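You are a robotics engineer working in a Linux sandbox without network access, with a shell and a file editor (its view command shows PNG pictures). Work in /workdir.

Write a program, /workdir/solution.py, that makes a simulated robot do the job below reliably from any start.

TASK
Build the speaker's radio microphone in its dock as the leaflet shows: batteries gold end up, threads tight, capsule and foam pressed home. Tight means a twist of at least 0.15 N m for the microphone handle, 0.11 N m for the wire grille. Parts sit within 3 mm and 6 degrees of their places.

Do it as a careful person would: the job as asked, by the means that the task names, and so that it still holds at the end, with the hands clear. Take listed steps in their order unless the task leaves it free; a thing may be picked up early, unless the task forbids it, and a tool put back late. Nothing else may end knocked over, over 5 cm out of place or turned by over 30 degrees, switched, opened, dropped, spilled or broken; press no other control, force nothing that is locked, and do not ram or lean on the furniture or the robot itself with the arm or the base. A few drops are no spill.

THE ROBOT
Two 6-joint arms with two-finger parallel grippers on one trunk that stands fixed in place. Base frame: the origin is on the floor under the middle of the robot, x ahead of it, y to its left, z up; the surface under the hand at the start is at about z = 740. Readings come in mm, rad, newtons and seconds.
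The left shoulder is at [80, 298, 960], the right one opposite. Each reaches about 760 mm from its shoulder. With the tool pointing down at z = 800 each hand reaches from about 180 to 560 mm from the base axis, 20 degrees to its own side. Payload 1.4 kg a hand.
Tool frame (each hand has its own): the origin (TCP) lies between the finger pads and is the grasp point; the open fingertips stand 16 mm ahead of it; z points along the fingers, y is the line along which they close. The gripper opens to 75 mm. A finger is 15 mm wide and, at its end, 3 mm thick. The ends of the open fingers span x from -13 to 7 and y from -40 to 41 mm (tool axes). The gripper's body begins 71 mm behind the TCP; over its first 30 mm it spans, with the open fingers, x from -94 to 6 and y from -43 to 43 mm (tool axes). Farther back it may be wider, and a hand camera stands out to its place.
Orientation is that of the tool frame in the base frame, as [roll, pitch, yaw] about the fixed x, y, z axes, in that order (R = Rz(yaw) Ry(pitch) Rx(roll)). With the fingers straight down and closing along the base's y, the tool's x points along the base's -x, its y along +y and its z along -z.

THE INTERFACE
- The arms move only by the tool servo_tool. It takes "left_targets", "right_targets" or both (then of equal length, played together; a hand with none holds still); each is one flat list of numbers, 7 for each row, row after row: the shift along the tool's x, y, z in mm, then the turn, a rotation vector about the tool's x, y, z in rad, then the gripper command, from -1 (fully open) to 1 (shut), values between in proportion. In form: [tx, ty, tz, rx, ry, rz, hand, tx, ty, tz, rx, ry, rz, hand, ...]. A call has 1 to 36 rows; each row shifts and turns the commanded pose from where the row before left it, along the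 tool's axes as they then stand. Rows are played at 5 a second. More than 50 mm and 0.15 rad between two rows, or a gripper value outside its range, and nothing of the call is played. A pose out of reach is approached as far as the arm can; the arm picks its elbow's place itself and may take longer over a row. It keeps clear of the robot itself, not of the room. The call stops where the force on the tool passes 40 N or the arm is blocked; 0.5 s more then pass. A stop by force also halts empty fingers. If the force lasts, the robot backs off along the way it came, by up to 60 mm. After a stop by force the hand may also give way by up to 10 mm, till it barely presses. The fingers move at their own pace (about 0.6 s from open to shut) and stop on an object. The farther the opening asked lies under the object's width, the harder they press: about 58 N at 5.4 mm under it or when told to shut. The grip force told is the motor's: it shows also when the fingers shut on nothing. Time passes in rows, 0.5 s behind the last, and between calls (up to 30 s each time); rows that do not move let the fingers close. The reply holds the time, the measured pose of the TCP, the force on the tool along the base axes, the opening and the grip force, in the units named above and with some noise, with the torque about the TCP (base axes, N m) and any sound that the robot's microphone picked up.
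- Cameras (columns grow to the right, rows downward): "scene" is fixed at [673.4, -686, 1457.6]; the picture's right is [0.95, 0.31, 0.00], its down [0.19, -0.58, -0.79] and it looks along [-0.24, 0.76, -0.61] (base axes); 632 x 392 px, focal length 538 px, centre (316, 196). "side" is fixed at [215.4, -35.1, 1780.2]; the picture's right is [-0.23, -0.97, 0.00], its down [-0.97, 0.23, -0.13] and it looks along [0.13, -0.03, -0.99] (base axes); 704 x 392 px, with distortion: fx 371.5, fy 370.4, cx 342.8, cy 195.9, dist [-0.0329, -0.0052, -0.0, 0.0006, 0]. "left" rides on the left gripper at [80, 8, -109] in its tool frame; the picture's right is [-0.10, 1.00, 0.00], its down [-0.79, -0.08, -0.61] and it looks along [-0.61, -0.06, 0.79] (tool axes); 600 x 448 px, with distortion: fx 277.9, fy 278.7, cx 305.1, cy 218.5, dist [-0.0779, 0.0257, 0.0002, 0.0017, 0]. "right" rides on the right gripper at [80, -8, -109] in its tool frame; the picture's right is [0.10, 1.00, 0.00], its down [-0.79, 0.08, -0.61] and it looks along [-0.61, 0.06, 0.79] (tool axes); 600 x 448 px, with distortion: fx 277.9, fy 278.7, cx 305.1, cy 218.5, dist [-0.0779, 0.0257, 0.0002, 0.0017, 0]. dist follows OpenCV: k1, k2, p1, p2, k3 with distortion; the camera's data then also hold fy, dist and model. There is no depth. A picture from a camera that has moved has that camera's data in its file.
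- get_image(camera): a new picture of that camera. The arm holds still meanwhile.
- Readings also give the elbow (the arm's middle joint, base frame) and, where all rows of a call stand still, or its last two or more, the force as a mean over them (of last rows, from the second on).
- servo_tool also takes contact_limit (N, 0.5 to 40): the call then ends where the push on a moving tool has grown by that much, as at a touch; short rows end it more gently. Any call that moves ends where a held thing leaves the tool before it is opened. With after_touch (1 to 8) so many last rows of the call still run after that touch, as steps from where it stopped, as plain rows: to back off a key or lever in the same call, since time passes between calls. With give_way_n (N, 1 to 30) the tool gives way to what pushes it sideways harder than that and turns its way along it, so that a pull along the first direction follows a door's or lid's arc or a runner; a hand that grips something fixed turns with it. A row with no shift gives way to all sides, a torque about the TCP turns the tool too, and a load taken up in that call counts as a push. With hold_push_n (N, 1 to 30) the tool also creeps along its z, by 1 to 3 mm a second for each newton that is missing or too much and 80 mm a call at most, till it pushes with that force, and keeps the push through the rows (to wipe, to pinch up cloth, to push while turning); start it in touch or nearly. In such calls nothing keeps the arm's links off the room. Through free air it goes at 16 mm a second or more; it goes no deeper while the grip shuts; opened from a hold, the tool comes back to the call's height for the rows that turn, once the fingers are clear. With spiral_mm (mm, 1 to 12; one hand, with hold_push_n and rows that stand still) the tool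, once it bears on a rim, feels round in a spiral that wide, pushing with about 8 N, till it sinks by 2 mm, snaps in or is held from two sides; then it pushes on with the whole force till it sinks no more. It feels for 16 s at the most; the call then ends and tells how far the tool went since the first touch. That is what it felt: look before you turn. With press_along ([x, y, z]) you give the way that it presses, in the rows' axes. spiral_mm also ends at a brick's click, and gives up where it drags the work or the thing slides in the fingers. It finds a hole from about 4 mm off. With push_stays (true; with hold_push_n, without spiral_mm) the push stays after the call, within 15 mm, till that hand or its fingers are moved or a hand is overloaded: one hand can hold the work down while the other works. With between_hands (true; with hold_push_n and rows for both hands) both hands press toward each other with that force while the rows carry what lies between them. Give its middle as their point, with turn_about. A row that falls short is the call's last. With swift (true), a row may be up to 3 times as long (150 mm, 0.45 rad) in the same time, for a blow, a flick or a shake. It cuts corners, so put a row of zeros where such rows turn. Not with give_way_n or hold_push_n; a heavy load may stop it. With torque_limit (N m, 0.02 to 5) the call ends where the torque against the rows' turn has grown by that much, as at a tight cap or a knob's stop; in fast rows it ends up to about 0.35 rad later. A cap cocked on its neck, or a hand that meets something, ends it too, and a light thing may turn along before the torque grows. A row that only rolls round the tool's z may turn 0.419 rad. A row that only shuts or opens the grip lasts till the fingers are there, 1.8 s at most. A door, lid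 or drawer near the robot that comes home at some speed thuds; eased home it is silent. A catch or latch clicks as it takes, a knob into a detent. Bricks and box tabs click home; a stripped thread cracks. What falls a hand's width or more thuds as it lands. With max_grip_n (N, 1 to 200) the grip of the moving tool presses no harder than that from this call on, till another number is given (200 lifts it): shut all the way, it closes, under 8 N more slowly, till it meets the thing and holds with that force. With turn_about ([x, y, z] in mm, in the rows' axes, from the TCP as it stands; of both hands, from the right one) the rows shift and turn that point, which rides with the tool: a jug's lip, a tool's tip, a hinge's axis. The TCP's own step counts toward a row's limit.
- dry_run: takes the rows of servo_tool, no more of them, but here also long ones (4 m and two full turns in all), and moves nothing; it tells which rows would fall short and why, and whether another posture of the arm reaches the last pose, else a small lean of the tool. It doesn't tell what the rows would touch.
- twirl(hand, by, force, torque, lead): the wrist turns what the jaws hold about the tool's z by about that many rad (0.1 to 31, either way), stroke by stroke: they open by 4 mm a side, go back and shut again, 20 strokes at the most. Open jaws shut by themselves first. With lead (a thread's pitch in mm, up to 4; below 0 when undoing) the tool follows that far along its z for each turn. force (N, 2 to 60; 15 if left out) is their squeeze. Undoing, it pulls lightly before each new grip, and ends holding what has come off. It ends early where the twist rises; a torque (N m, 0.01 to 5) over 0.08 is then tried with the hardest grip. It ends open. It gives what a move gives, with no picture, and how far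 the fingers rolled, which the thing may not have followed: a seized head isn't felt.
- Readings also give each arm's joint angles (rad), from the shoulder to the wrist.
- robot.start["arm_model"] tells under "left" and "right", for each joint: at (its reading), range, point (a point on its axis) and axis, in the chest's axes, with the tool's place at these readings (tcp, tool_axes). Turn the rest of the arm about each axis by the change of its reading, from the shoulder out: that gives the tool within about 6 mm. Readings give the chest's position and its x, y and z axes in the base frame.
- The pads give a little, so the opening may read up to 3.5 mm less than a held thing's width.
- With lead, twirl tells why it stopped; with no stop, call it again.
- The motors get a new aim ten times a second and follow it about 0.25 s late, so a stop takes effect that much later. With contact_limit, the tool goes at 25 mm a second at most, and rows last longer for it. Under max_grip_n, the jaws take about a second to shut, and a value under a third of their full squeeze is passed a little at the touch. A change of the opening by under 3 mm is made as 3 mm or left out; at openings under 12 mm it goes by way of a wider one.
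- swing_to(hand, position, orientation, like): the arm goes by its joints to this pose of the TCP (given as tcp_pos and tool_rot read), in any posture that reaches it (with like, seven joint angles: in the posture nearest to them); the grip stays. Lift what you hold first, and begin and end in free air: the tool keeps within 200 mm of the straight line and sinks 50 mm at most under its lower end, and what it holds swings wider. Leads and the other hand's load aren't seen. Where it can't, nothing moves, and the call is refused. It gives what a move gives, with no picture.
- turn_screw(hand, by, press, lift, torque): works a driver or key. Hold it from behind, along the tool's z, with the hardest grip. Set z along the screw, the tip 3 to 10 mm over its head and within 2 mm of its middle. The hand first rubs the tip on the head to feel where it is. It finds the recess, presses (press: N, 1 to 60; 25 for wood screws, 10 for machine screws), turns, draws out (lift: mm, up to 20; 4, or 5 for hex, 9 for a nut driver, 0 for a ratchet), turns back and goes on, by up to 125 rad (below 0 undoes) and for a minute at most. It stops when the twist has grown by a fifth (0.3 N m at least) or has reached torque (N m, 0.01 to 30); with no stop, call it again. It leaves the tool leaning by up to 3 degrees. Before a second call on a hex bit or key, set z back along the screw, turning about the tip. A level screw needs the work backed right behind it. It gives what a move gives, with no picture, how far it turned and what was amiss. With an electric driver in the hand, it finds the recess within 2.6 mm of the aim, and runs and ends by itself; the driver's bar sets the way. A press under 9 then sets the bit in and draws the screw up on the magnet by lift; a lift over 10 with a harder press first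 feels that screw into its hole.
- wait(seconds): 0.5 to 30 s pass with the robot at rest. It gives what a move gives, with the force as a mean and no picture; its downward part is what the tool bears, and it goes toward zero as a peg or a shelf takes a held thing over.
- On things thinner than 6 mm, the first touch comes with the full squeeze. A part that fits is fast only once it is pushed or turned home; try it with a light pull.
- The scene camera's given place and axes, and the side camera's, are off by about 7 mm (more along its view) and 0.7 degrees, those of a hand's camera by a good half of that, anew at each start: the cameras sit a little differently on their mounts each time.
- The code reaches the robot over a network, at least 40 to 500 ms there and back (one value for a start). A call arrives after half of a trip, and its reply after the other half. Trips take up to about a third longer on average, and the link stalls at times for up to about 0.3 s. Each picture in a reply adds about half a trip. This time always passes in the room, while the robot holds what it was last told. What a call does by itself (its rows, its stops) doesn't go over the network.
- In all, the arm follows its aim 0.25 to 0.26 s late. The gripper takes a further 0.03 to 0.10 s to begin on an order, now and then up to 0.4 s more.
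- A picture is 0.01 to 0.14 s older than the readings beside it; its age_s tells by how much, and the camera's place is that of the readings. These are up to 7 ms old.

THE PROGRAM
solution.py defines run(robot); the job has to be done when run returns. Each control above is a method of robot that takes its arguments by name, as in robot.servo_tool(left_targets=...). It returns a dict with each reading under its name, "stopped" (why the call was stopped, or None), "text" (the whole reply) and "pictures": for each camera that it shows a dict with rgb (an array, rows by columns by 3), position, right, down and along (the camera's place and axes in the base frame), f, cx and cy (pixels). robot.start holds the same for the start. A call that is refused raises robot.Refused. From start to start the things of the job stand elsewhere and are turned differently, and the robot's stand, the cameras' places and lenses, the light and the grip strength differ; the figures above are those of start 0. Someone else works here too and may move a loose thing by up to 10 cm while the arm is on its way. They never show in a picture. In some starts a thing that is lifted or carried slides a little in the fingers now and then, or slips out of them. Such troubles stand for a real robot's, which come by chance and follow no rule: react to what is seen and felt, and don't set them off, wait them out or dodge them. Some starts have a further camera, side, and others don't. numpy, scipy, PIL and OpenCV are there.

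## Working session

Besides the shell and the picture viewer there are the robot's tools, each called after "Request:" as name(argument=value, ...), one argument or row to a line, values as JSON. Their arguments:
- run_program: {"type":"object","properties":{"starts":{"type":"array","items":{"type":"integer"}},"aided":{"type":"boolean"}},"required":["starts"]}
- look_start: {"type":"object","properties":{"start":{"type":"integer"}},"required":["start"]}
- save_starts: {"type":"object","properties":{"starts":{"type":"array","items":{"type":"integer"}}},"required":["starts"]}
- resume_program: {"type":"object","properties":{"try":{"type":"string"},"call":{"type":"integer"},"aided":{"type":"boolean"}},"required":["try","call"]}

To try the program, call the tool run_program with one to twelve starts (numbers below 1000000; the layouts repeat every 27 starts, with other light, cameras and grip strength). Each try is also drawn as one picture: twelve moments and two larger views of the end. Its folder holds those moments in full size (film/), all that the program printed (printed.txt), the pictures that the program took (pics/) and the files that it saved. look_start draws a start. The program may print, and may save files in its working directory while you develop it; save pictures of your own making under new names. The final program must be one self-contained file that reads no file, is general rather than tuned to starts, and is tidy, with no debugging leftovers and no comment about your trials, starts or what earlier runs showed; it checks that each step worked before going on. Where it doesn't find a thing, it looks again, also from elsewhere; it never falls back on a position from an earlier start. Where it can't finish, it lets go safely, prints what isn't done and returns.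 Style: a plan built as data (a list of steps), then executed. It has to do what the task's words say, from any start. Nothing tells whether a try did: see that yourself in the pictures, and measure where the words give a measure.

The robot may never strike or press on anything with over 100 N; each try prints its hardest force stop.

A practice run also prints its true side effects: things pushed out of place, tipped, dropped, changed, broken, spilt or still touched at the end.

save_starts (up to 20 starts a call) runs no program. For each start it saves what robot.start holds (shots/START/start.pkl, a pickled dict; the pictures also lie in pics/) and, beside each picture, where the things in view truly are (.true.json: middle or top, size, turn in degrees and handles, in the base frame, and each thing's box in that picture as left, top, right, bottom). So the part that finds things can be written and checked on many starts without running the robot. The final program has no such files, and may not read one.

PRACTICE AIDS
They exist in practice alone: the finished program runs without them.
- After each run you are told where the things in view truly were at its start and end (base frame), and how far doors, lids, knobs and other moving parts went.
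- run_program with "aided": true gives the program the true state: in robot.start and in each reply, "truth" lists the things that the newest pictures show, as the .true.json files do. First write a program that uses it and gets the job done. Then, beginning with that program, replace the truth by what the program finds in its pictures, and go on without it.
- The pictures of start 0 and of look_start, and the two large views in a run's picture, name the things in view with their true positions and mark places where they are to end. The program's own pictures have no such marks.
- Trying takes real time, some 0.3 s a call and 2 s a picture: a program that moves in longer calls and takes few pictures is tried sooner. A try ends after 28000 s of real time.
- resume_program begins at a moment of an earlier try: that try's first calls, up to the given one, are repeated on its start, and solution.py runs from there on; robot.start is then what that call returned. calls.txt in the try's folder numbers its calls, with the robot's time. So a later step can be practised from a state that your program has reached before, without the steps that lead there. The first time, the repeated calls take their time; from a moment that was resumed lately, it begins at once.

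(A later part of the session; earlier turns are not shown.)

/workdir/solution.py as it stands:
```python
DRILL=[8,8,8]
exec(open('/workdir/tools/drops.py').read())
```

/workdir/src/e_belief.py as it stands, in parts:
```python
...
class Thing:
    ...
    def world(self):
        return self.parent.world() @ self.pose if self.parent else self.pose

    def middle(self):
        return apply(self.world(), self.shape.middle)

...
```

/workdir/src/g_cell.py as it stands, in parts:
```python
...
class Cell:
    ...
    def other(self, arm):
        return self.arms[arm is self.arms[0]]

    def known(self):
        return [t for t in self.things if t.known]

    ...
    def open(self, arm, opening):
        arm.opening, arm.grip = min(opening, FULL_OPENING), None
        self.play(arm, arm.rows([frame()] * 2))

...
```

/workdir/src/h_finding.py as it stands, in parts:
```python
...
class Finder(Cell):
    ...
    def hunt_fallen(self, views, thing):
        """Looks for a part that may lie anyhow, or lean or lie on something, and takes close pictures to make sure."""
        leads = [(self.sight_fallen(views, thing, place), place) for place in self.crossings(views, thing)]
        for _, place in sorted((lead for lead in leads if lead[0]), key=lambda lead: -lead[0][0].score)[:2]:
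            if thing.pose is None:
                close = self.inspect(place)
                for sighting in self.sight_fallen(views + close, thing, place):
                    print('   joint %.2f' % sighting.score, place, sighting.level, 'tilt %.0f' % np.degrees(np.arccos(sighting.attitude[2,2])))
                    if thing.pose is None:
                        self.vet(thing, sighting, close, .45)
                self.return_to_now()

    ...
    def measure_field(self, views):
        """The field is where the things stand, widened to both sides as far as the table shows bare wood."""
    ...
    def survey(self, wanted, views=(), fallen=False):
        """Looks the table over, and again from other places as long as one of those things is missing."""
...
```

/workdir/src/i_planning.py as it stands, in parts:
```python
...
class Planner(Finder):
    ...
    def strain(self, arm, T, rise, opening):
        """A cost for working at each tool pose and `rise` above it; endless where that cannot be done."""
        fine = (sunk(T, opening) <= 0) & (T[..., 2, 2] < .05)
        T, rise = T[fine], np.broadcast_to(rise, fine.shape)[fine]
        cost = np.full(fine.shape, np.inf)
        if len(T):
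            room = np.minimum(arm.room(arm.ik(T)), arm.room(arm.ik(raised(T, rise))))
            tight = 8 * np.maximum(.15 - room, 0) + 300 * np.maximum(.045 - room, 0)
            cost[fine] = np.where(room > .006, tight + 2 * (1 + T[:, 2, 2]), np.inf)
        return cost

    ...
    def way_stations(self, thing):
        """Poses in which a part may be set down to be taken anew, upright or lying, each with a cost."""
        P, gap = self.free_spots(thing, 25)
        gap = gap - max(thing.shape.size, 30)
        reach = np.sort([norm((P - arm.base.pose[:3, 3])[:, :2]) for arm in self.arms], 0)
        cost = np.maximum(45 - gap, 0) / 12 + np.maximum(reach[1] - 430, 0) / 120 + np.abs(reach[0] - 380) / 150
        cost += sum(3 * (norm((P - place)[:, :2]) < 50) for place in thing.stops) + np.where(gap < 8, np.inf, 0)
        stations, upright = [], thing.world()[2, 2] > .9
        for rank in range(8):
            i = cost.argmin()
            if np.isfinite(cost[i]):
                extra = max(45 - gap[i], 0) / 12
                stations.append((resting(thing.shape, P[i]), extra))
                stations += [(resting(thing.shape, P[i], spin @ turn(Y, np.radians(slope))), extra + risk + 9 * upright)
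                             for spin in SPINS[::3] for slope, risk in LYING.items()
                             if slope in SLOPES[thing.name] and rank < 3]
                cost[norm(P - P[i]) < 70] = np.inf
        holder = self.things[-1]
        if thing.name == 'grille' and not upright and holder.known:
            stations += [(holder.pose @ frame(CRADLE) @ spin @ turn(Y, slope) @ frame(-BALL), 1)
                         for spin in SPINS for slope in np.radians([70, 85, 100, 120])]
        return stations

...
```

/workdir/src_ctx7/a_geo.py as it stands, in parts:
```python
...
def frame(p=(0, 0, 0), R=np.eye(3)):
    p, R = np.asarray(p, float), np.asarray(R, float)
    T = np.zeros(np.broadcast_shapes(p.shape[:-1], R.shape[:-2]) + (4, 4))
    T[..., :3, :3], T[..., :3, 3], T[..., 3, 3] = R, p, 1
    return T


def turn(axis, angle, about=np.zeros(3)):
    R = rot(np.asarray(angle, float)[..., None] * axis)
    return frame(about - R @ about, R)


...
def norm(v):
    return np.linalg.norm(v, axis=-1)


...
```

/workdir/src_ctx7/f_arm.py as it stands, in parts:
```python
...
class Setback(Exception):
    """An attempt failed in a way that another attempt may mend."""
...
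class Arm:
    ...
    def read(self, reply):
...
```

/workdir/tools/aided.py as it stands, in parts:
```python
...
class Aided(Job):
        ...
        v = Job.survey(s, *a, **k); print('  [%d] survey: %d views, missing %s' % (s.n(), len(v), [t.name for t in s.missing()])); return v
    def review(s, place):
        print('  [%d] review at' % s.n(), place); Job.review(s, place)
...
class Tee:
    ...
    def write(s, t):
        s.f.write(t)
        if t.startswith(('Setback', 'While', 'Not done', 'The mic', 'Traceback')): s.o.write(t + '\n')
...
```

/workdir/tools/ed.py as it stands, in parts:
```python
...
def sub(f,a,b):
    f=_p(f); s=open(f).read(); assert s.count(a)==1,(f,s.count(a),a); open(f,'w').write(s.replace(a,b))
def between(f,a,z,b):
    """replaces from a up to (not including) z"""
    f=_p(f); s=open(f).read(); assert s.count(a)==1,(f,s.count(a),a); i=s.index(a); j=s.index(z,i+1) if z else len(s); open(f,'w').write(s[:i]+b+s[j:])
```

```bash
cd /workdir && cat src/j_handling.py src/k_mating.py src/l_job.py
```

```text
# ---------------------------------------------------------------- picking and placing

class Handler(Planner):
    def refit(self, view, thing):
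        """Seeks a held part that has slid or swung in the fingers."""
        pose, tries = thing.pose, []
        for swing in np.radians(np.arange(-60, 61, 12)):
            thing.pose = turn(Y, swing) @ pose
            fit = view.fit(thing, 6 * thing.play())
            tries.append((fit.score * fit.share ** .2 - .15 * abs(swing) if fit else 0, thing.pose))
        score, moved = max(tries, key=lambda t: t[0])
        thing.pose = pose
        if score > max(view.seen[thing].score + .1, .45):
            thing.pose, thing.sighted = moved, False
            thing.loosen(6 * thing.play())
            view.track(thing)

    def confirm(self, arm, *things):
        """Takes a picture, and makes sure that those things and the load, unless squashed, are where they should be."""
        for _ in range(2):
            if arm.load and not arm.holds():
                raise Setback(f'the {arm.load.name} has slipped out')
            view, load = self.look(arm), arm.load if arm.load and arm.grip.give < 10 else None
            if view.shows(load, .15) and view.seen[load].score < .45 and not load.shape.ball:
                self.refit(view, load)
            astray = [t for t in (load, *things) if view.shows(t, .3) and view.seen[t].score < .35]
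            if not astray:
                return view
            self.call('wait', seconds=1)
        raise Setback(f'the {astray[0].name} is not where it should be')

    def locate(self, arm, thing):
        """Looks at a part till it stands still, and takes it to lie the other way round if it shows better so."""
        for _ in range(4):
            before = thing.middle()
            view = self.confirm(arm, thing)
            if norm(thing.middle() - before) < 4:
                break
        if thing.name in REVERSIBLE and not thing.parent and view.shows(thing):
            belief, score = self.belief.snapshot(), view.seen[thing].score
            thing.lay(thing.pose @ turn(Y, np.pi, thing.shape.middle), 6, .15)
            view.track(thing)
            if not view.shows(thing) or view.seen[thing].score < score + .12:
                self.belief.restore(belief)

    def come_down(self, arm, goal):
        """Lowers the open hand, the last stretch slowly."""
        self.slide(arm, raised(goal, 9), .45)
        self.slide(arm, goal, .15)
        self.settle(arm, goal, 3, 3)
        if norm((arm.world() - goal)[:3, 3]) > 6:
            raise Setback(f'something is in the way of the {arm.name} hand')

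    def pick(self, thing, choice):
        """Takes a part up; tells whether it still lay as the grasp was chosen for."""
        arm, planned = choice.arm, thing.world() @ choice.grasp
        self.park(self.other(arm))
        arm.opening = choice.opening
        rise = headroom(thing.shape, thing.world(), planned)
        self.travel(arm, arm.reach(raised(planned, rise)))
        self.locate(arm, thing)
        if norm(unstep(inv(planned) @ thing.world() @ choice.grasp) * [1, 1, 1, 40, 40, 40]) > 12:
            return False
        self.settle(arm, raised(thing.world() @ choice.grasp, rise), 4, 2)
        self.come_down(arm, thing.world() @ choice.grasp)
        self.confirm(arm, thing)
        goal = thing.world() @ choice.grasp
        self.settle(arm, goal, choice.grip.leeway, 4)
        self.clasp(arm, choice.grip)
        if not arm.holds():
            raise Setback(f'the {thing.name} was missed')
        held = inv(arm.world()) @ thing.world()
        axis, middle = held[:3, 2], apply(held, thing.shape.middle)
        squared = unit(axis * ([0, 1, 0] if abs(axis[1]) > .7 else [1, 0, 1]))
        aside = apply(inv(choice.grasp), thing.shape.middle)[1]
        swings = np.multiply([.01 + abs(aside) / 400, .025, .03], not thing.shape.ball)
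        thing.put(arm, frame((aside - middle[1]) * Y) @ turn(np.cross(axis, squared), 1., middle) @ held,
                  [1, .3 + abs(aside) / 25, .8, *swings], frame(middle))
        arm.load, thing.seat = thing, None
        self.slide(arm, raised(goal, rise), .5)
        self.settle(arm, raised(goal, rise), 6, 2)
        self.confirm(arm)
        return True

    def carry(self, arm, poses, rise, cost=0):
        """Brings the held part over the best of those poses, and tells which that is."""
        thing = arm.load
        T = poses @ inv(thing.pose)
        drop = np.clip(sunk(T, arm.width + 8) + .01, 0, 6)
        rises = np.maximum(headroom(thing.shape, poses, T), rise)
        cost = cost + drop + self.workable(arm, raised(T, drop), rises - drop, arm.width + 8, [thing], self.stack())
        cost += .3 * np.abs(np.nan_to_num(arm.ik(T)[:, 5]))
        i = cost.argmin()
        if not np.isfinite(cost[i]):
            raise Setback(f'the {thing.name} cannot be put there as it is held')
        self.travel(arm, arm.reach(raised(T[i], rise)))
        return i

    def line_up(self, arm, goal):
        """Holds the hand at a goal that each new picture may correct."""
        for _ in range(3):
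            self.slide(arm, goal(), .3)
            self.settle(arm, goal(), 1.1, 3)
            self.confirm(arm, self.dock)
            if arm.miss(goal()) < 1.8:
                break

    def let_go(self, arm, thing, spare=16):
        """Opens, and lifts the hand clear of the part."""
        self.open(arm, arm.grip.width + spare if arm.grip else arm.opening)
        arm.load = None
        self.slide(arm, raised(arm.world(), headroom(thing.shape, thing.world(), arm.world())), .45)

    def set_down(self, arm, stations, blind=False):
        """Puts the held part on the table at the best of those poses, each given with a cost."""
        thing = arm.load
        poses = np.concatenate([pose @ SPINS for pose, _ in stations])
        pose = poses[self.carry(arm, poses, 40, np.repeat([cost for _, cost in stations], len(SPINS)))]
        if not blind:
            self.confirm(arm)
        self.slide(arm, raised(pose, 8) @ inv(thing.pose), .45)
        if thing.shape.ball and not blind:
            self.line_up(arm, lambda: raised(pose, 4) @ inv(thing.pose))
        goal = pose @ inv(thing.pose)
        self.settle(arm, raised(goal, 6), 3, 1)
        self.slide(arm, raised(goal, -2.5), .12, free=False, push=thing.shape.ball * 1.5)
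        self.follow(arm, [arm.q], free=False, push=WEIGHTS.get(thing.name, 0) + .5)
        thing.lay(pose, 3, .06)
        thing.stops.append(thing.middle())
        self.let_go(arm, thing)
        self.confirm(arm, thing)

    def shove(self, thing):
        """Pushes a part that lies hemmed in out into the open, or tips one that stands on its head, if it can."""
        low = not thing.parent and thing.middle()[2] < TABLE + 55
        if low and (self.leeway(thing) < 12 or thing.pose[2, 2] < -.9) and (shove := self.best_shove(thing)):
            arm, first, stroke = shove
            self.park(self.other(arm))
            arm.opening = 0
            self.travel(arm, arm.reach(raised(first, 45)))
            self.confirm(arm, thing)
            self.come_down(arm, first)
            self.slide(arm, frame(stroke) @ first, .12, free=False)
            thing.pose = None
            raise Setback(f'the {thing.name} had to be pushed clear')

    def fetch(self, thing, goal):
        """Gets a part into a hand that can take it to its goal."""
        for _ in range(8):
            part, (choice, stations) = thing, self.choose(thing, goal)
            if choice.cost > 2.5 * HOP and (other := self.hindrance(thing, goal, choice.cost)):
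                part, (choice, stations) = other, self.choose(other)
            if choice.cost > 3.5 * HOP:
                self.shove(thing)
            if not choice.arm:
                raise Setback(f'no hand can take the {thing.name}')
            if self.pick(part, choice):
                if choice.direct:
                    return choice.arm
                self.set_down(choice.arm, stations)
        raise Setback(f'the {thing.name} does not come into a fit grasp')

    def free_hand(self, arm, blind):
        """Sets down what the hand still holds, in a steady pose if it can, opens it and lifts it clear."""
        thing = arm.load
        if thing and (not arm.holds() or 'left the tool' in str(self.reply.get('stopped'))):
            thing.pose = thing.parent = arm.load = None
        if arm.grip and not arm.load:
            self.open(arm, arm.width + 14)
        self.back_off(arm)
        if arm.load:
            stations, hanging = self.way_stations(thing), SPINS[::6] @ DOWN @ frame(R=thing.pose[:3, :3])
            anyhow = [(resting(thing.shape, pose[:3, 3], attitude), cost + 40)
                      for pose, cost in stations if pose[2, 2] > .9 for attitude in hanging]
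            self.set_down(arm, stations + anyhow, blind)
# ---------------------------------------------------------------- joining parts

# Heights over a part's seat: where it meets the rim, where the hand leaves it, and where it then lies.
# A `captive` part cannot fall off once it is at the rim, and `overhang` is how far something stands up into it there.
Mate = namedtuple('Mate', 'mouth release rest captive overhang push', defaults=[False, 0, 1.5])
MATES = {
    'barrel': Mate(20.3, 0, 0),
    'battery': Mate(38, 18, 0),
    'handle': Mate(11, 3.5, 3.5, True, 12, 2),
    'six-sided ring': Mate(26.6, 22.4, 0, True),
    'channel ring': Mate(18.3, 0, 0, True),
    'capsule': Mate(8.6, .6, .6),
    'grille': Mate(8.7, 4, 4, True, 23),
    'foam': Mate(24, 1, 1, True, 14),
}
TAMPING = Mate(29, 0, 0, push=2)
ROUND = turn(Z, np.arange(16) * np.pi / 4)[:, :3, 0]


class Builder(Handler):
    def jostle(self):
        """After a touch the dock may have shifted, and the barrel has come back upright in it."""
        for thing in self.stack():
            if thing.name == 'dock':
                thing.loosen(thing.spread([.7, .7, 0, 0, 0, .01]))
            elif thing.name == 'barrel':
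                thing.put(thing.parent, thing.seat, [.3, .3, .2, .004, .004, .025])

    def insert(self, arm, mate, seat, held):
        """Lowers a part with a light push, and rocks it round wherever it catches.

        `seat` tells the part's goal in the room and `held` its pose in the hand, as the newest pictures have them.
        A captive part that seems to stay high is left to the next step, for its thread may have caught already.
        """
        def tool(level, lean=np.zeros(3)):
            return raised(seat() @ frame(R=rot(lean)), level) @ inv(held())

        def height():
            return (arm.world() @ held() - seat())[2, 3]

        def sink(level):
            path = [arm.reach(tool(h)) for h in (level + 2, level, level)]
            self.follow(arm, path, .2, free=False, push=np.outer([0, 0, -push], Z))

        def rock(angle):
            leans = [*angle * ROUND, np.zeros(3)]
            self.follow(arm, [arm.reach(tool(height() - 1, lean)) for lean in leans], .5, free=False, push=push)

        if mate.overhang:
            self.line_up(arm, lambda: tool(mate.mouth + mate.overhang + 6))
        for attempt in range(4):
            self.line_up(arm, lambda: tool(mate.mouth + 5))
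            level, stalls, push = mate.mouth - 1, 0, mate.push + .6 * attempt
            sink(level)
            while stalls < 2 and height() > mate.release + 1.5:
                before = height()
                if before > level - 2:
                    rock(.09 if before > mate.mouth - 6 else .025)
                level = max(height() - 7, mate.release)
                if height() > mate.release + 1.5:
                    sink(level)
                stalls = 0 if height() < before - 2 else stalls + 1
            if height() < min(mate.release + 3.5, mate.mouth - 2.2):
                return
            self.jostle()
        if not mate.captive or height() > mate.mouth + 5:
            raise Setback('the part does not go in')

    def place(self, thing, host, seat):
        """Takes a part to its seat on the host and leaves it there."""
        mate = MATES[thing.name]
        rise = mate.mouth + mate.overhang + 18 - mate.release
        arm = self.fetch(thing, Goal(raised(host.world() @ seat, mate.release), rise))
        if thing.name == 'six-sided ring' and apply(inv(thing.pose), [[-6, 0, 15.2], [6.6, 0, 15.2]])[:, 2].min() < 2.5:
            raise Setback('a fingertip reaches too far into the ring')
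        seats = seat @ (SPINS[::12] if thing.name == 'barrel' else SPINS)
        seat = seats[self.carry(arm, raised(host.world() @ seats, mate.release), rise)]
        self.confirm(arm, self.dock)
        self.heard = ''
        self.insert(arm, mate, lambda: host.world() @ seat, lambda: thing.pose)
        self.follow(arm, [arm.q], free=False, push=WEIGHTS.get(thing.name, 0) + .5)
        thing.seat, thing.turned, thing.snapped = seat, 0., 'snap' in self.heard
        thing.put(host, raised(seat, mate.rest), [.3, .3, .6, .008, .008, .1])
        self.jostle()
        self.let_go(arm, thing, 8 if thing.name == 'battery' else 14)

    def check(self, thing):
        self.confirm(self.active, thing)

    def hover(self, thing, level, opening, rise):
        """Brings a hand over a part on the stack; tells which, and its pose with the fingertips at that level of the part."""
        T = frame(apply(thing.world(), level * Z)) @ SPINS[:, None] @ turn(Y, PITCHES[:4]) @ DOWN @ TIP
        T = T.reshape(-1, 4, 4)
        costs = [self.workable(arm, T, rise, opening, self.stack()) + 25 * (1 + T[:, 2, 2])
                 + .3 * norm(np.nan_to_num(arm.ik(T)) - arm.q) for arm in self.arms]
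        a, i = np.unravel_index(np.argmin(costs), np.shape(costs))
        if not np.isfinite(costs[a][i]):
            raise Setback(f'no hand can press on the {thing.name}')
        arm, touch = self.arms[a], inv(thing.world()) @ T[i]
        self.park(self.other(arm))
        arm.opening = opening
        self.travel(arm, arm.reach(raised(T[i], rise)))
        return arm, touch

    def tamp(self, thing, opening):
        """Sees that a ring has slid down the neck; if it hangs, a fingertip on either side strokes it down."""
        for attempt in range(3):
            if attempt:
                arm, touch = self.hover(thing, thing.shape.height, opening, 48)
                self.insert(arm, TAMPING, thing.world, lambda: inv(touch))
                self.jostle()
                self.slide(arm, raised(arm.world(), 45), .45)
            view = self.look(self.active)
            if view.shows(thing, .2) and view.seen[thing].score > .5:
                return
        raise Setback(f'the {thing.name} does not come to its seat')

    def best_stroke(self, thing, opening):
        """The arm and the longest run of tool poses, clockwise, in which a hand can turn a part on the stack."""
        level, count, best = GRIPS[thing.name][0].holds[0].pose[2, 3], 60, (0, None, None)
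        upright = frame(thing.world()[:3, 3])
        for arm in self.arms:
            for pitch in PITCHES[:4].tolist() + [-PITCHES[3], .5, -.5]:
                T = upright @ turn(Z, -np.arange(count) * 2 * np.pi / count) @ frame(level * Z) @ turn(Y, pitch) @ DOWN
                fine = np.isfinite(self.workable(arm, T, 6, opening, self.stack()))
                for first in np.flatnonzero(fine & ~np.roll(fine, 1)):
                    length = np.roll(fine, -first).argmin()
                    worth = length / (1 + 5 * abs(pitch))
                    if worth > best[0] and length > 5:
                        best = worth, arm, np.roll(T, -first, 0)[:length]
        if best[1] is None:
            raise Setback(f'no hand can turn the {thing.name}')
        return best[1:]

    def screw(self, thing, torque):
        """Runs a part down its thread stroke by stroke, then tightens it in small steps till the wrist feels the torque."""
        grip = GRIPS[thing.name][0]._replace(force=58)
        opening = grip.width + 14
        arm, stroke = self.best_stroke(thing, opening)
        rises = headroom(thing.shape, thing.world(), stroke)
        entry = (self.strain(arm, stroke, rises, opening).clip(max=50) + np.arange(len(stroke)) / 100).argmin()
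        self.park(self.other(arm))
        arm.opening = opening
        self.travel(arm, arm.reach(raised(stroke[entry], rises[entry])))
        stroke = inv(frame(thing.world()[:3, 3])) @ stroke
        self.confirm(arm, thing)
        stroke = frame(thing.world()[:3, 3]) @ stroke
        self.come_down(arm, stroke[entry])
        path = np.array([arm.reach(T) for T in stroke])
        for _ in range(60):
            at = norm(path - arm.q).argmin()
            if at:
                self.follow(arm, path[at - 1::-1])
            self.clasp(arm, grip)
            if not arm.holds():
                raise Setback(f'the {thing.name} is not where it should be turned')
            tight = self.stroke(arm, thing, path, torque)
            self.open(arm, opening)
            if tight or thing.turned > 30:
                break
        thing.put(thing.parent, thing.seat, [.3, .3, .5, .006, .006, .1])
        self.jostle()
        self.let_go(arm, thing, 14)
        if not tight:
            thing.seat = None
            raise Setback(f'the thread of the {thing.name} does not take')
        self.confirm(arm, thing)

    def stroke(self, arm, thing, path, torque):
        """One turn of the wrist; the push keeps the dock from turning along. Tells whether the thread is tight."""
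        at, slack = 0., 9
        while at < len(path) - 1.6:
            before = at
            if slack > 6:
                self.follow(arm, path[int(at) + 1:], free=False, push=4, torque_limit=.1)
                at, slack = float(norm(path - arm.q).argmin()), 0
            else:
                at += .55
                self.follow(arm, [path[int(at)] + at % 1 * (path[int(at) + 1] - path[int(at)])], free=False, push=13)
                slack = 0 if arm.twist > .12 else slack + 1
                if arm.twist > torque:
                    self.follow(arm, [arm.q], free=False)
                    return True
            thing.turned += (at - before) * np.pi / 30
        self.follow(arm, [arm.q], free=False)
        return False

    def press(self, thing, opening):
        """Presses a part home with the fingertips, harder and harder till it snaps."""
        arm, touch = self.hover(thing, thing.shape.height - opening / 10, opening, 25)
        self.confirm(arm, thing)
        touch = thing.world() @ touch
        self.slide(arm, raised(touch, 6), .3)
        self.settle(arm, raised(touch, 6), 1.5)
        self.heard = ''
        self.slide(arm, raised(touch, -4), .1, free=False)
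        q, level, push = arm.q, arm.world()[2, 3], 0.
        proud = level - touch[2, 3]
        while arm.force[2] < (14 if thing.snapped else 34) and push < 52 and arm.world()[2, 3] > level - 16:
            push += 4 if arm.force[2] < 26 else 2
            self.follow(arm, [q], .3, free=False, push=push)
            thing.snapped |= 'snap' in self.heard
        pressed = thing.snapped or (arm.force[2] >= 34 and proud < 3)
        self.follow(arm, [q], .5, free=False)
        thing.put(thing.parent, thing.seat, [.3, .3, .5, .006, .006, .1])
        self.jostle()
        self.slide(arm, raised(touch, 30), .45)
        if not pressed:
            raise Setback(f'the {thing.name} did not take the push')
        self.confirm(arm, thing)
# ---------------------------------------------------------------- the job

# Each part goes to its seat on the host; then the named method sees it home, with those settings.
Step = namedtuple('Step', 'part host seat finish settings', defaults=[{}])
PLAN = [
    Step('dock', None, None, 'check'),
    Step('barrel', 'dock', (0, 0, 9.3), 'check'),
    Step('battery', 'barrel', (-7.98, 0, 39), 'check'),
    Step('battery', 'barrel', (7.98, 0, 39), 'check'),
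    Step('handle', 'barrel', (0, 0, 65.8), 'screw', {'torque': .35}),
    Step('six-sided ring', 'handle', (0, 0, 78.2), 'tamp', {'opening': 35}),
    Step('channel ring', 'handle', (0, 0, 87), 'tamp', {'opening': 35}),
    Step('capsule', 'handle', (0, 0, 96.6), 'press', {'opening': 4}),
    Step('grille', 'handle', (0, 0, 96), 'screw', {'torque': .3}),
    Step('foam', 'grille', (0, 0, 13.5), 'press', {'opening': 22}),
]
TRIES_A_STEP = 7


class Job(Builder):
    def do(self, step, thing):
        if any(arm.load for arm in self.arms):
            raise Setback('a hand is still full')
        if not thing.known:
            raise Setback(f'the {thing.name} is not found')
        if step.host is None:
            site = self.site(thing)
            if norm((site - thing.world())[:2, 3]) > 5:
                self.set_down(self.fetch(thing, Goal(site, 40)), [(site, 0)])
        elif thing.seat is None or not thing.stacked:
            self.place(thing, self.things[PARTS.index(step.host)], frame(step.seat))
        getattr(self, step.finish)(thing, **step.settings)
        thing.done = True

    def recover(self, thing):
        """Frees the hands, and looks anew at where the trouble was."""
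        arm = self.active
        place = arm.world()[:3, 3]
        for attempt in range(4):
            try:
                self.free_hand(arm, blind=attempt > 0)
                return self.review(self.trouble_spots(place, thing))
            except Setback as setback:
                print(f'While recovering, {setback}.')

    def trouble_spots(self, hand, thing):
        spots = [thing.middle()] if thing.known else []
        return spots if spots and norm((spots[0] - hand)[:2]) < 120 else [*spots, np.r_[hand[:2], TABLE + 20]]

    def withdraw(self):
        for arm in self.arms:
            try:
                if arm.grip:
                    self.free_hand(arm, blind=True)
                self.park(arm)
            except Setback as setback:
                print(f'While withdrawing, {setback}.')

    def execute(self, plan):
        self.measure_field(self.survey(self.parts))
        self.work(plan)

    def work(self, plan):
        """Takes the first step that is not done, till all are done or one has failed too often."""
        failures = dict.fromkeys(self.things, 0)
        while undone := [(step, thing) for step, thing in zip(plan, self.things) if not thing.done]:
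            step, thing = undone[0]
            try:
                self.do(step, thing)
            except Setback as setback:
                print(f'Setback: {setback}.')
                failures[thing] += 1
                if failures[thing] == TRIES_A_STEP:
                    break
                self.recover(thing)
        self.withdraw()
        print('Not done: ' + ', '.join(step.part for step, _ in undone) if undone else 'The microphone is built.')


def run(robot):
    Job(robot).execute(PLAN)
```

```bash
cd /workdir && cat tools/ed.py && cat > /tmp/e1.py <<'EOF'
exec(open('tools/ed.py').read())
sub('h_finding', """                    print('   joint %.2f' % sighting.score, place, sighting.level, 'tilt %.0f' % np.degrees(np.arccos(sighting.attitude[2,2])))
""", "")
sub('i_planning', """            stations += [(holder.pose @ frame(CRADLE) @ spin @ turn(Y, slope) @ frame(-BALL), 1)
                         for spin in SPINS for slope in np.radians([70, 85, 100, 120])]""",
"""            extra = 1 + sum(3 * (norm((holder.middle() - place)[:2]) < 30) for place in thing.stops)
            stations += [(holder.pose @ frame(CRADLE) @ spin @ turn(Y, slope) @ frame(-BALL), extra)
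                         for spin in SPINS for slope in np.radians([83, 95, 110, 125])]""")
sub('i_planning', """            cost[fine] = np.where(room > .006, tight + 2 * (1 + T[:, 2, 2]), np.inf)""",
"""            askew = 2 * (1 + T[:, 2, 2]) + 30 * np.maximum(np.abs(T[:, 2, 1]) - .12, 0)
            cost[fine] = np.where(room > .006, tight + askew, np.inf)""")
EOF
python3 /tmp/e1.py; cat tools/summ.py
```

```text
def _p(f): return '/workdir/'+f if '/' in f else f'/workdir/src/{f}.py'
def sub(f,a,b):
    f=_p(f); s=open(f).read(); assert s.count(a)==1,(f,s.count(a),a); open(f,'w').write(s.replace(a,b))
def between(f,a,z,b):
    """replaces from a up to (not including) z"""
    f=_p(f); s=open(f).read(); assert s.count(a)==1,(f,s.count(a),a); i=s.index(a); j=s.index(z,i+1) if z else len(s); open(f,'w').write(s[:i]+b+s[j:])
# one short report per run folder: python3 tools/summ.py 033
import sys, glob, re
for d in sorted(glob.glob(f'/workdir/runs/{sys.argv[1]}*')):
    try: L = open(d + '/out.txt').read().split('\n')
    except OSError: continue
    out = []
    for l in L:
        if l.startswith('STEP'): out.append('|' + l[5:9])
        elif l.startswith('  pick'): out.append('p' + l.split(' cost')[0].split()[-1][0] + ('' if l.endswith('True') else '*'))
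        elif l.startswith('  inserted'): out.append('i' + l.split()[2])
        elif l.startswith('  screwed'): out.append('s' + l.split()[-1])
        elif l.startswith('  pressed'): out.append('P' + l.split()[-1] + ('snap' if 'snap' in l else '-'))
        elif 'survey:' in l: out.append('v' + l.split('survey: ')[1].split()[0] + ('' if l.endswith('[]') else l.split('missing ')[1]))
        elif l.startswith(('Setback', 'While', 'Not done', 'The mic', 'Traceback', 'calls')): out.append('<<' + l.replace('Setback: ', '')[:70] + '>>')
    print(d.split('/')[-1], ' '.join(out))
```

```bash
cd /workdir && cat > /tmp/e2.py <<'EOF'
exec(open('tools/ed.py').read())
between('l_job', "    def recover(self, thing):", None, '''    def attempt(self, action, *arguments):
        """Runs an action; tells whether it went through, and prints the trouble if not."""
        try:
            action(*arguments)
            return True
        except Exception as trouble:
            print(f'Setback: {trouble}.')
            return False

    def prepare(self):
        views = self.survey(self.parts)
        if not self.known():
            raise Setback('nothing is found on the table')
        self.measure_field(views)

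    def recover(self, thing):
        """Frees the hands, and looks anew at the part and at where the hand was."""
        arm = self.active
        hand = np.r_[arm.world()[:2, 3], TABLE + 20]
        for blind in (False, True, True, True):
            if self.attempt(self.free_hand, arm, blind):
                places = [thing.middle()] if thing.known else []
                if not places or norm((places[0] - hand)[:2]) > 120:
                    places.append(hand)
                if self.attempt(self.review, places):
                    return
                arm = self.active

    def work(self, plan):
        """Takes the first step that is not done, till all are done or one has failed too often."""
        failures = dict.fromkeys(self.things, 0)
        while undone := [(step, thing) for step, thing in zip(plan, self.things) if not thing.done]:
            step, thing = undone[0]
            if not self.attempt(self.do, step, thing):
                failures[thing] += 1
                if failures[thing] == TRIES_A_STEP:
                    return
                self.recover(thing)

    def execute(self, plan):
        if any(self.attempt(self.prepare) for _ in range(3)):
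            self.work(plan)
        for arm in (self.active, self.other(self.active)):
            if not self.attempt(self.free_hand, arm, True) and arm.load:
                self.attempt(self.lower, arm)
            self.attempt(self.park, arm)
        undone = [step.part for step, thing in zip(plan, self.things) if not thing.done]
        print('Not done: ' + ', '.join(undone) + '.' if undone else 'The microphone is built.')


def run(robot):
    Job(robot).execute(PLAN)
''')
EOF
python3 /tmp/e2.py; sed -n 1,40p tools/drops.py
```

```text
# practice of the recovery: lets parts fall on purpose
exec(open('/workdir/tools/aided.py').read())
class Dropper(Spy):
    fuse = None
    def servo_tool(s, **k):
        call = Spy.__getattr__(s, 'servo_tool'); key = next(x for x in k if x.endswith('_targets')); R = np.reshape(k[key], (-1, 7))
        if s.fuse is None or R[0, 6] < .99: return call(**k)
        run = np.cumsum(norm(R[:, :3]))
        if run[-1] < s.fuse: s.fuse -= run[-1]; return call(**k)
        i = int(np.searchsorted(run, s.fuse)); s.fuse = None; R = R[:i + 2].copy(); w = next(r for _, _, r in s.log[::-1] if 'left_force' in r)[key[:-8] + '_gripper_width']
        R[i:, 6] = max(1 - 2 * (w + 8) / 75, -1); r = call(**{key: R.ravel().tolist()}); s.fell = r[key[:-8] + '_tcp_pos']
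        r = dict(call(**{key: [0, 0, 0, 0, 0, 0, 1]})); r['stopped'] = 'the held thing left the tool'; return r
LEVEL = {'barrel': 9, 'battery': 66, 'handle': 79, 'six-sided ring': 176, 'channel ring': 162, 'capsule': 172, 'grille': 175, 'foam': 186}
class Drops(Aided):
    def pick(s, thing, c):
        s.trail += c.arm.name[0] + ('' if c.direct else '*') + '%.0f ' % c.cost
        if c.direct and s.dist: s.robot.fuse = s.dist
        try: return Aided.pick(s, thing, c)
        finally:
            if not c.arm.load: s.robot.fuse = None
    def drill(s, rng, names):
        s.dist, s.trail = 0, ''
        s.measure_field(s.survey(s.parts)); s.do(PLAN[0], s.dock)
        for i in names:
            t = s.things[i]
            for cycle in range(3):
                s.dist = (rng.uniform(15, 120) if rng.random() < .65 else rng.uniform(120, 330)) * (cycle < 2); s.trail = ''; s.robot.fell = None; n0 = s.n()
                for attempt in range(4):
                    s.view = None; checkpoint(s, s.robot, str(s.n()))
                    try:
                        if not t.known: s.trail += 'UNKNOWN '; break
                        goal = raised(s.dock.world(), LEVEL[t.name]); arm = s.fetch(t, Goal(goal, 40))
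                        if s.dist: s.carry(arm, goal @ SPINS, 40)
                        s.robot.fuse = None; s.free_hand(arm, False); s.trail += 'OK'; break
                    except Setback as e:
                        s.robot.fuse = None; print('setback', e)
                        if s.robot.fell is None: s.trail += '<%s> ' % str(e)[:60]
                        m = s.n(); c0 = time.process_time(); s.recover(t); s.trail += 'rec%d/%.0fs ' % (s.n() - m, time.process_time() - c0)
                        if s.robot.fell is not None: break
                x = min(s.robot.T[t.name], key=lambda x: norm(x['centre'] - t.middle()) if t.known else 0); d = min(s.robot.T['dock'], key=lambda x: 0)['centre'] - s.dock.middle()
```

```bash
cd /workdir && cat > /tmp/e3.py <<'EOF'
exec(open('tools/ed.py').read())
sub('l_job', """            if not self.attempt(self.free_hand, arm, True) and arm.load:
                self.attempt(self.lower, arm)
            self.attempt(self.park, arm)
""", """            for _ in range(3):
                if arm.grip:
                    self.attempt(self.free_hand, arm, True)
            self.attempt(self.park, arm)
""")
sub('tools/aided.py', """    def review(s, place):""", """    def attempt(s, action, *a):
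        def spied(*a):
            try: action(*a)
            except Setback: raise
            except Exception: print('Traceback ' + traceback.format_exc()[-900:]); raise
        return Job.attempt(s, spied, *a)
    def review(s, place):""")
EOF
python3 /tmp/e3.py
cat > tools/build.py <<'EOF'
# concatenates src/*.py into solution.py
import glob, ast
text = '\n\n\n'.join(open(f).read().strip('\n') for f in sorted(glob.glob('/workdir/src/*.py'))) + '\n'
ast.parse(text); open('/workdir/solution.py', 'w').write(text)
L = text.split('\n'); print(len(L), 'lines; over 120:', [(i + 1, len(l)) for i, l in enumerate(L) if len(l) > 120])
EOF
python3 tools/build.py; python3 -m pyflakes solution.py 2>&1 | head; python3 -c "import solution"
```

```text
2103 lines; over 120: [(240, 121), (765, 122), (872, 121), (1003, 121), (1033, 122), (1250, 127), (1391, 127), (1416, 121), (1418, 123), (1544, 130), (1576, 127), (1580, 124), (1610, 122), (1894, 126), (1939, 124)]
python3.13: No module named pyflakes
```

Request:
run_program(
  starts=[25,26],
)

```text
start 25: the program ran to its end; ended at 1136 s after 632 calls; force stops 0; side effects: none; picture: runs/042_start25/film.png
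truly, at the start (base frame, mm): microphone dock middle [637.0, 71.0, 755.0], turned 81.0 degrees; battery barrel middle [641.0, 229.0, 778.0], turned -134.0 degrees; slim battery middle [356.0, -40.0, 765.0], turned 48.0 degrees; slim battery middle [387.0, 12.0, 765.0], turned 86.0 degrees; six-sided ring middle [487.0, 257.0, 744.0], turned -8.0 degrees; channel ring middle [572.0, -198.0, 744.0], turned 130.0 degrees; microphone handle middle [531.0, 124.0, 760.0], turned 91.0 degrees; microphone capsule middle [376.0, -161.0, 751.0], turned -6.0 degrees; wire grille middle [476.0, -88.0, 766.0], turned -44.0 degrees; foam windscreen middle [482.0, -254.0, 763.0], turned 112.0 degrees; cell holder middle [448.0, 113.0, 753.0], turned -90.0 degrees; folded blue t-shirt middle [440.0, -537.0, 769.0], turned -89.0 degrees; folded blue t-shirt middle [435.0, -535.0, 749.0], turned -91.0 degrees; pizza box inner wall middle [476.0, 368.0, 741.0], turned to 0.0 degrees (shut 90.0, open 0.0); pizza box left front ear middle [364.0, 424.0, 741.0], turned to -0.0 degrees (shut 90.0, open 0.0); pizza box wall top middle [476.0, 396.0, 741.0], turned to -0.0 degrees (shut 90.0, open 0.0)
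truly, at the end (base frame, mm): microphone dock middle [360.0, 297.0, 755.0], turned 136.0 degrees; battery barrel middle [360.0, 297.0, 788.0], turned -46.0 degrees; slim battery middle [365.0, 291.0, 813.0], turned 110.0 degrees; slim battery middle [354.0, 303.0, 813.0], turned 160.0 degrees; six-sided ring middle [359.0, 298.0, 897.0], turned -95.0 degrees; channel ring middle [360.0, 298.0, 906.0], turned -157.0 degrees; microphone handle middle [360.0, 297.0, 867.0], turned 84.0 degrees; microphone capsule middle [360.0, 297.0, 927.0], turned 149.0 degrees; wire grille middle [360.0, 297.0, 937.0], turned 154.0 degrees; foam windscreen middle [359.0, 297.0, 948.0], turned 95.0 degrees; pizza box left side middle [364.0, 541.0, 741.0], turned to 0.0 degrees (shut 90.0, open 0.0); pizza box left front ear middle [364.0, 424.0, 741.0], turned to -0.0 degrees (shut 90.0, open 0.0); folded blue t-shirt middle [440.0, -537.0, 769.0], turned -89.0 degrees; folded blue t-shirt middle [435.0, -535.0, 749.0], turned -91.0 degrees; pizza box left back ear middle [365.0, 658.0, 741.0], turned to 0.0 degrees (shut 90.0, open 0.0); pizza box middle [476.0, 541.0, 741.0], turned 0.0 degrees
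truly, parts that move: pizza box inner wall turns from 90 (shut) to 0 (open) degrees: 0 at the start, 0 to 0 on the way, 0 at the end; pizza box left front ear turns from 90 (shut) to 0 (open) degrees: -0 at the start, -0 to -0 on the way, -0 at the end; pizza box wall top turns from 90 (shut) to 0 (open) degrees: -0 at the start, -0 to -0 on the way, -0 at the end; pizza box front wall turns from 90 (shut) to 0 (open) degrees: -0 at the start, -0 to -0 on the way, -0 at the end; pizza box left side turns from 90 (shut) to 0 (open) degrees: 0 at the start, 0 to 0 on the way, 0 at the end; pizza box right front ear turns from 90 (shut) to 0 (open) degrees: -0 at the start, -0 to -0 on the way, -0 at the end; pizza box left back ear turns from 90 (shut) to 0 (open) degrees: 0 at the start, 0 to 0 on the way, 0 at the end
Setback: the left arm was stopped: stopped in row 4 (left hand): the arm was blocked; the commanded pose is now the measured one.
Setback: the left arm was stopped: stopped in row 4 (left hand): the held thing left the tool; the commanded pose is now the measured one.
Setback: the handle had to be pushed clear.
Setback: the left arm was stopped: stopped in row 8 (left hand): the held thing left the tool; the commanded pose is now the measured one.
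Setback: the dock is not where it should be.
Setback: the dock is not where it should be.
Setback: the left arm was stopped: stopped in row 3 (left hand): the held thing left the tool; the commanded pose is now the measured one.
Setback: the capsule is not where it should be.
The microphone is built.

start 26: the program ran to its end; ended at 999 s after 453 calls; force stops 0; side effects: none; picture: runs/042_start26/film.png
truly, at the start (base frame, mm): microphone dock middle [531.0, 158.0, 755.0], turned -73.0 degrees; battery barrel middle [461.0, 275.0, 778.0], turned -89.0 degrees; slim battery middle [486.0, -38.0, 765.0], turned -100.0 degrees; slim battery middle [468.0, 323.0, 765.0], turned -32.0 degrees; six-sided ring middle [313.0, 176.0, 744.0], turned -121.0 degrees; channel ring middle [321.0, -82.0, 744.0], turned 46.0 degrees; microphone handle middle [524.0, -119.0, 760.0], turned -89.0 degrees; microphone capsule middle [428.0, -176.0, 751.0], turned -125.0 degrees; wire grille middle [363.0, 64.0, 766.0], turned -173.0 degrees; foam windscreen middle [330.0, -169.0, 763.0], turned 160.0 degrees; folded blue t-shirt middle [390.0, -437.0, 769.0], turned -89.0 degrees; folded blue t-shirt middle [385.0, -435.0, 749.0], turned -91.0 degrees; cell holder middle [398.0, 213.0, 753.0], turned -90.0 degrees; pizza box inner wall middle [426.0, 468.0, 741.0], turned to 0.0 degrees (shut 90.0, open 0.0); capsule holder middle [398.0, -72.0, 748.0], turned -90.0 degrees; pizza box wall top middle [426.0, 496.0, 741.0], turned to -0.0 degrees (shut 90.0, open 0.0)
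truly, at the end (base frame, mm): microphone dock middle [328.0, 369.0, 755.0], turned -122.0 degrees; battery barrel middle [328.0, 369.0, 788.0], turned -122.0 degrees; slim battery middle [323.0, 363.0, 813.0], turned 65.0 degrees; slim battery middle [332.0, 376.0, 813.0], turned 85.0 degrees; six-sided ring middle [327.0, 370.0, 897.0], turned 151.0 degrees; channel ring middle [328.0, 369.0, 906.0], turned 50.0 degrees; microphone handle middle [328.0, 369.0, 867.0], turned -136.0 degrees; microphone capsule middle [328.0, 369.0, 927.0], turned -109.0 degrees; wire grille middle [328.0, 369.0, 937.0], turned -91.0 degrees; foam windscreen middle [328.0, 369.0, 948.0], turned -126.0 degrees; pizza box left front ear middle [314.0, 524.0, 741.0], turned to -0.0 degrees (shut 90.0, open 0.0); folded blue t-shirt middle [390.0, -437.0, 769.0], turned -89.0 degrees; folded blue t-shirt middle [385.0, -435.0, 749.0], turned -91.0 degrees; pizza box left side middle [314.0, 641.0, 741.0], turned to 0.0 degrees (shut 90.0, open 0.0); pizza box wall top middle [426.0, 496.0, 741.0], turned to -0.0 degrees (shut 90.0, open 0.0); pizza box inner wall middle [426.0, 468.0, 741.0], turned to 0.0 degrees (shut 90.0, open 0.0)
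truly, parts that move: pizza box inner wall turns from 90 (shut) to 0 (open) degrees: 0 at the start, 0 to 0 on the way, 0 at the end; pizza box wall top turns from 90 (shut) to 0 (open) degrees: -0 at the start, -0 to -0 on the way, -0 at the end; pizza box left front ear turns from 90 (shut) to 0 (open) degrees: -0 at the start, -0 to -0 on the way, -0 at the end; pizza box front wall turns from 90 (shut) to 0 (open) degrees: -0 at the start, -0 to -0 on the way, -0 at the end; pizza box left side turns from 90 (shut) to 0 (open) degrees: 0 at the start, 0 to 0 on the way, 0 at the end; pizza box right front ear turns from 90 (shut) to 0 (open) degrees: -0 at the start, -0 to -0 on the way, -0 at the end
Setback: the part does not go in.
The microphone is built.
```

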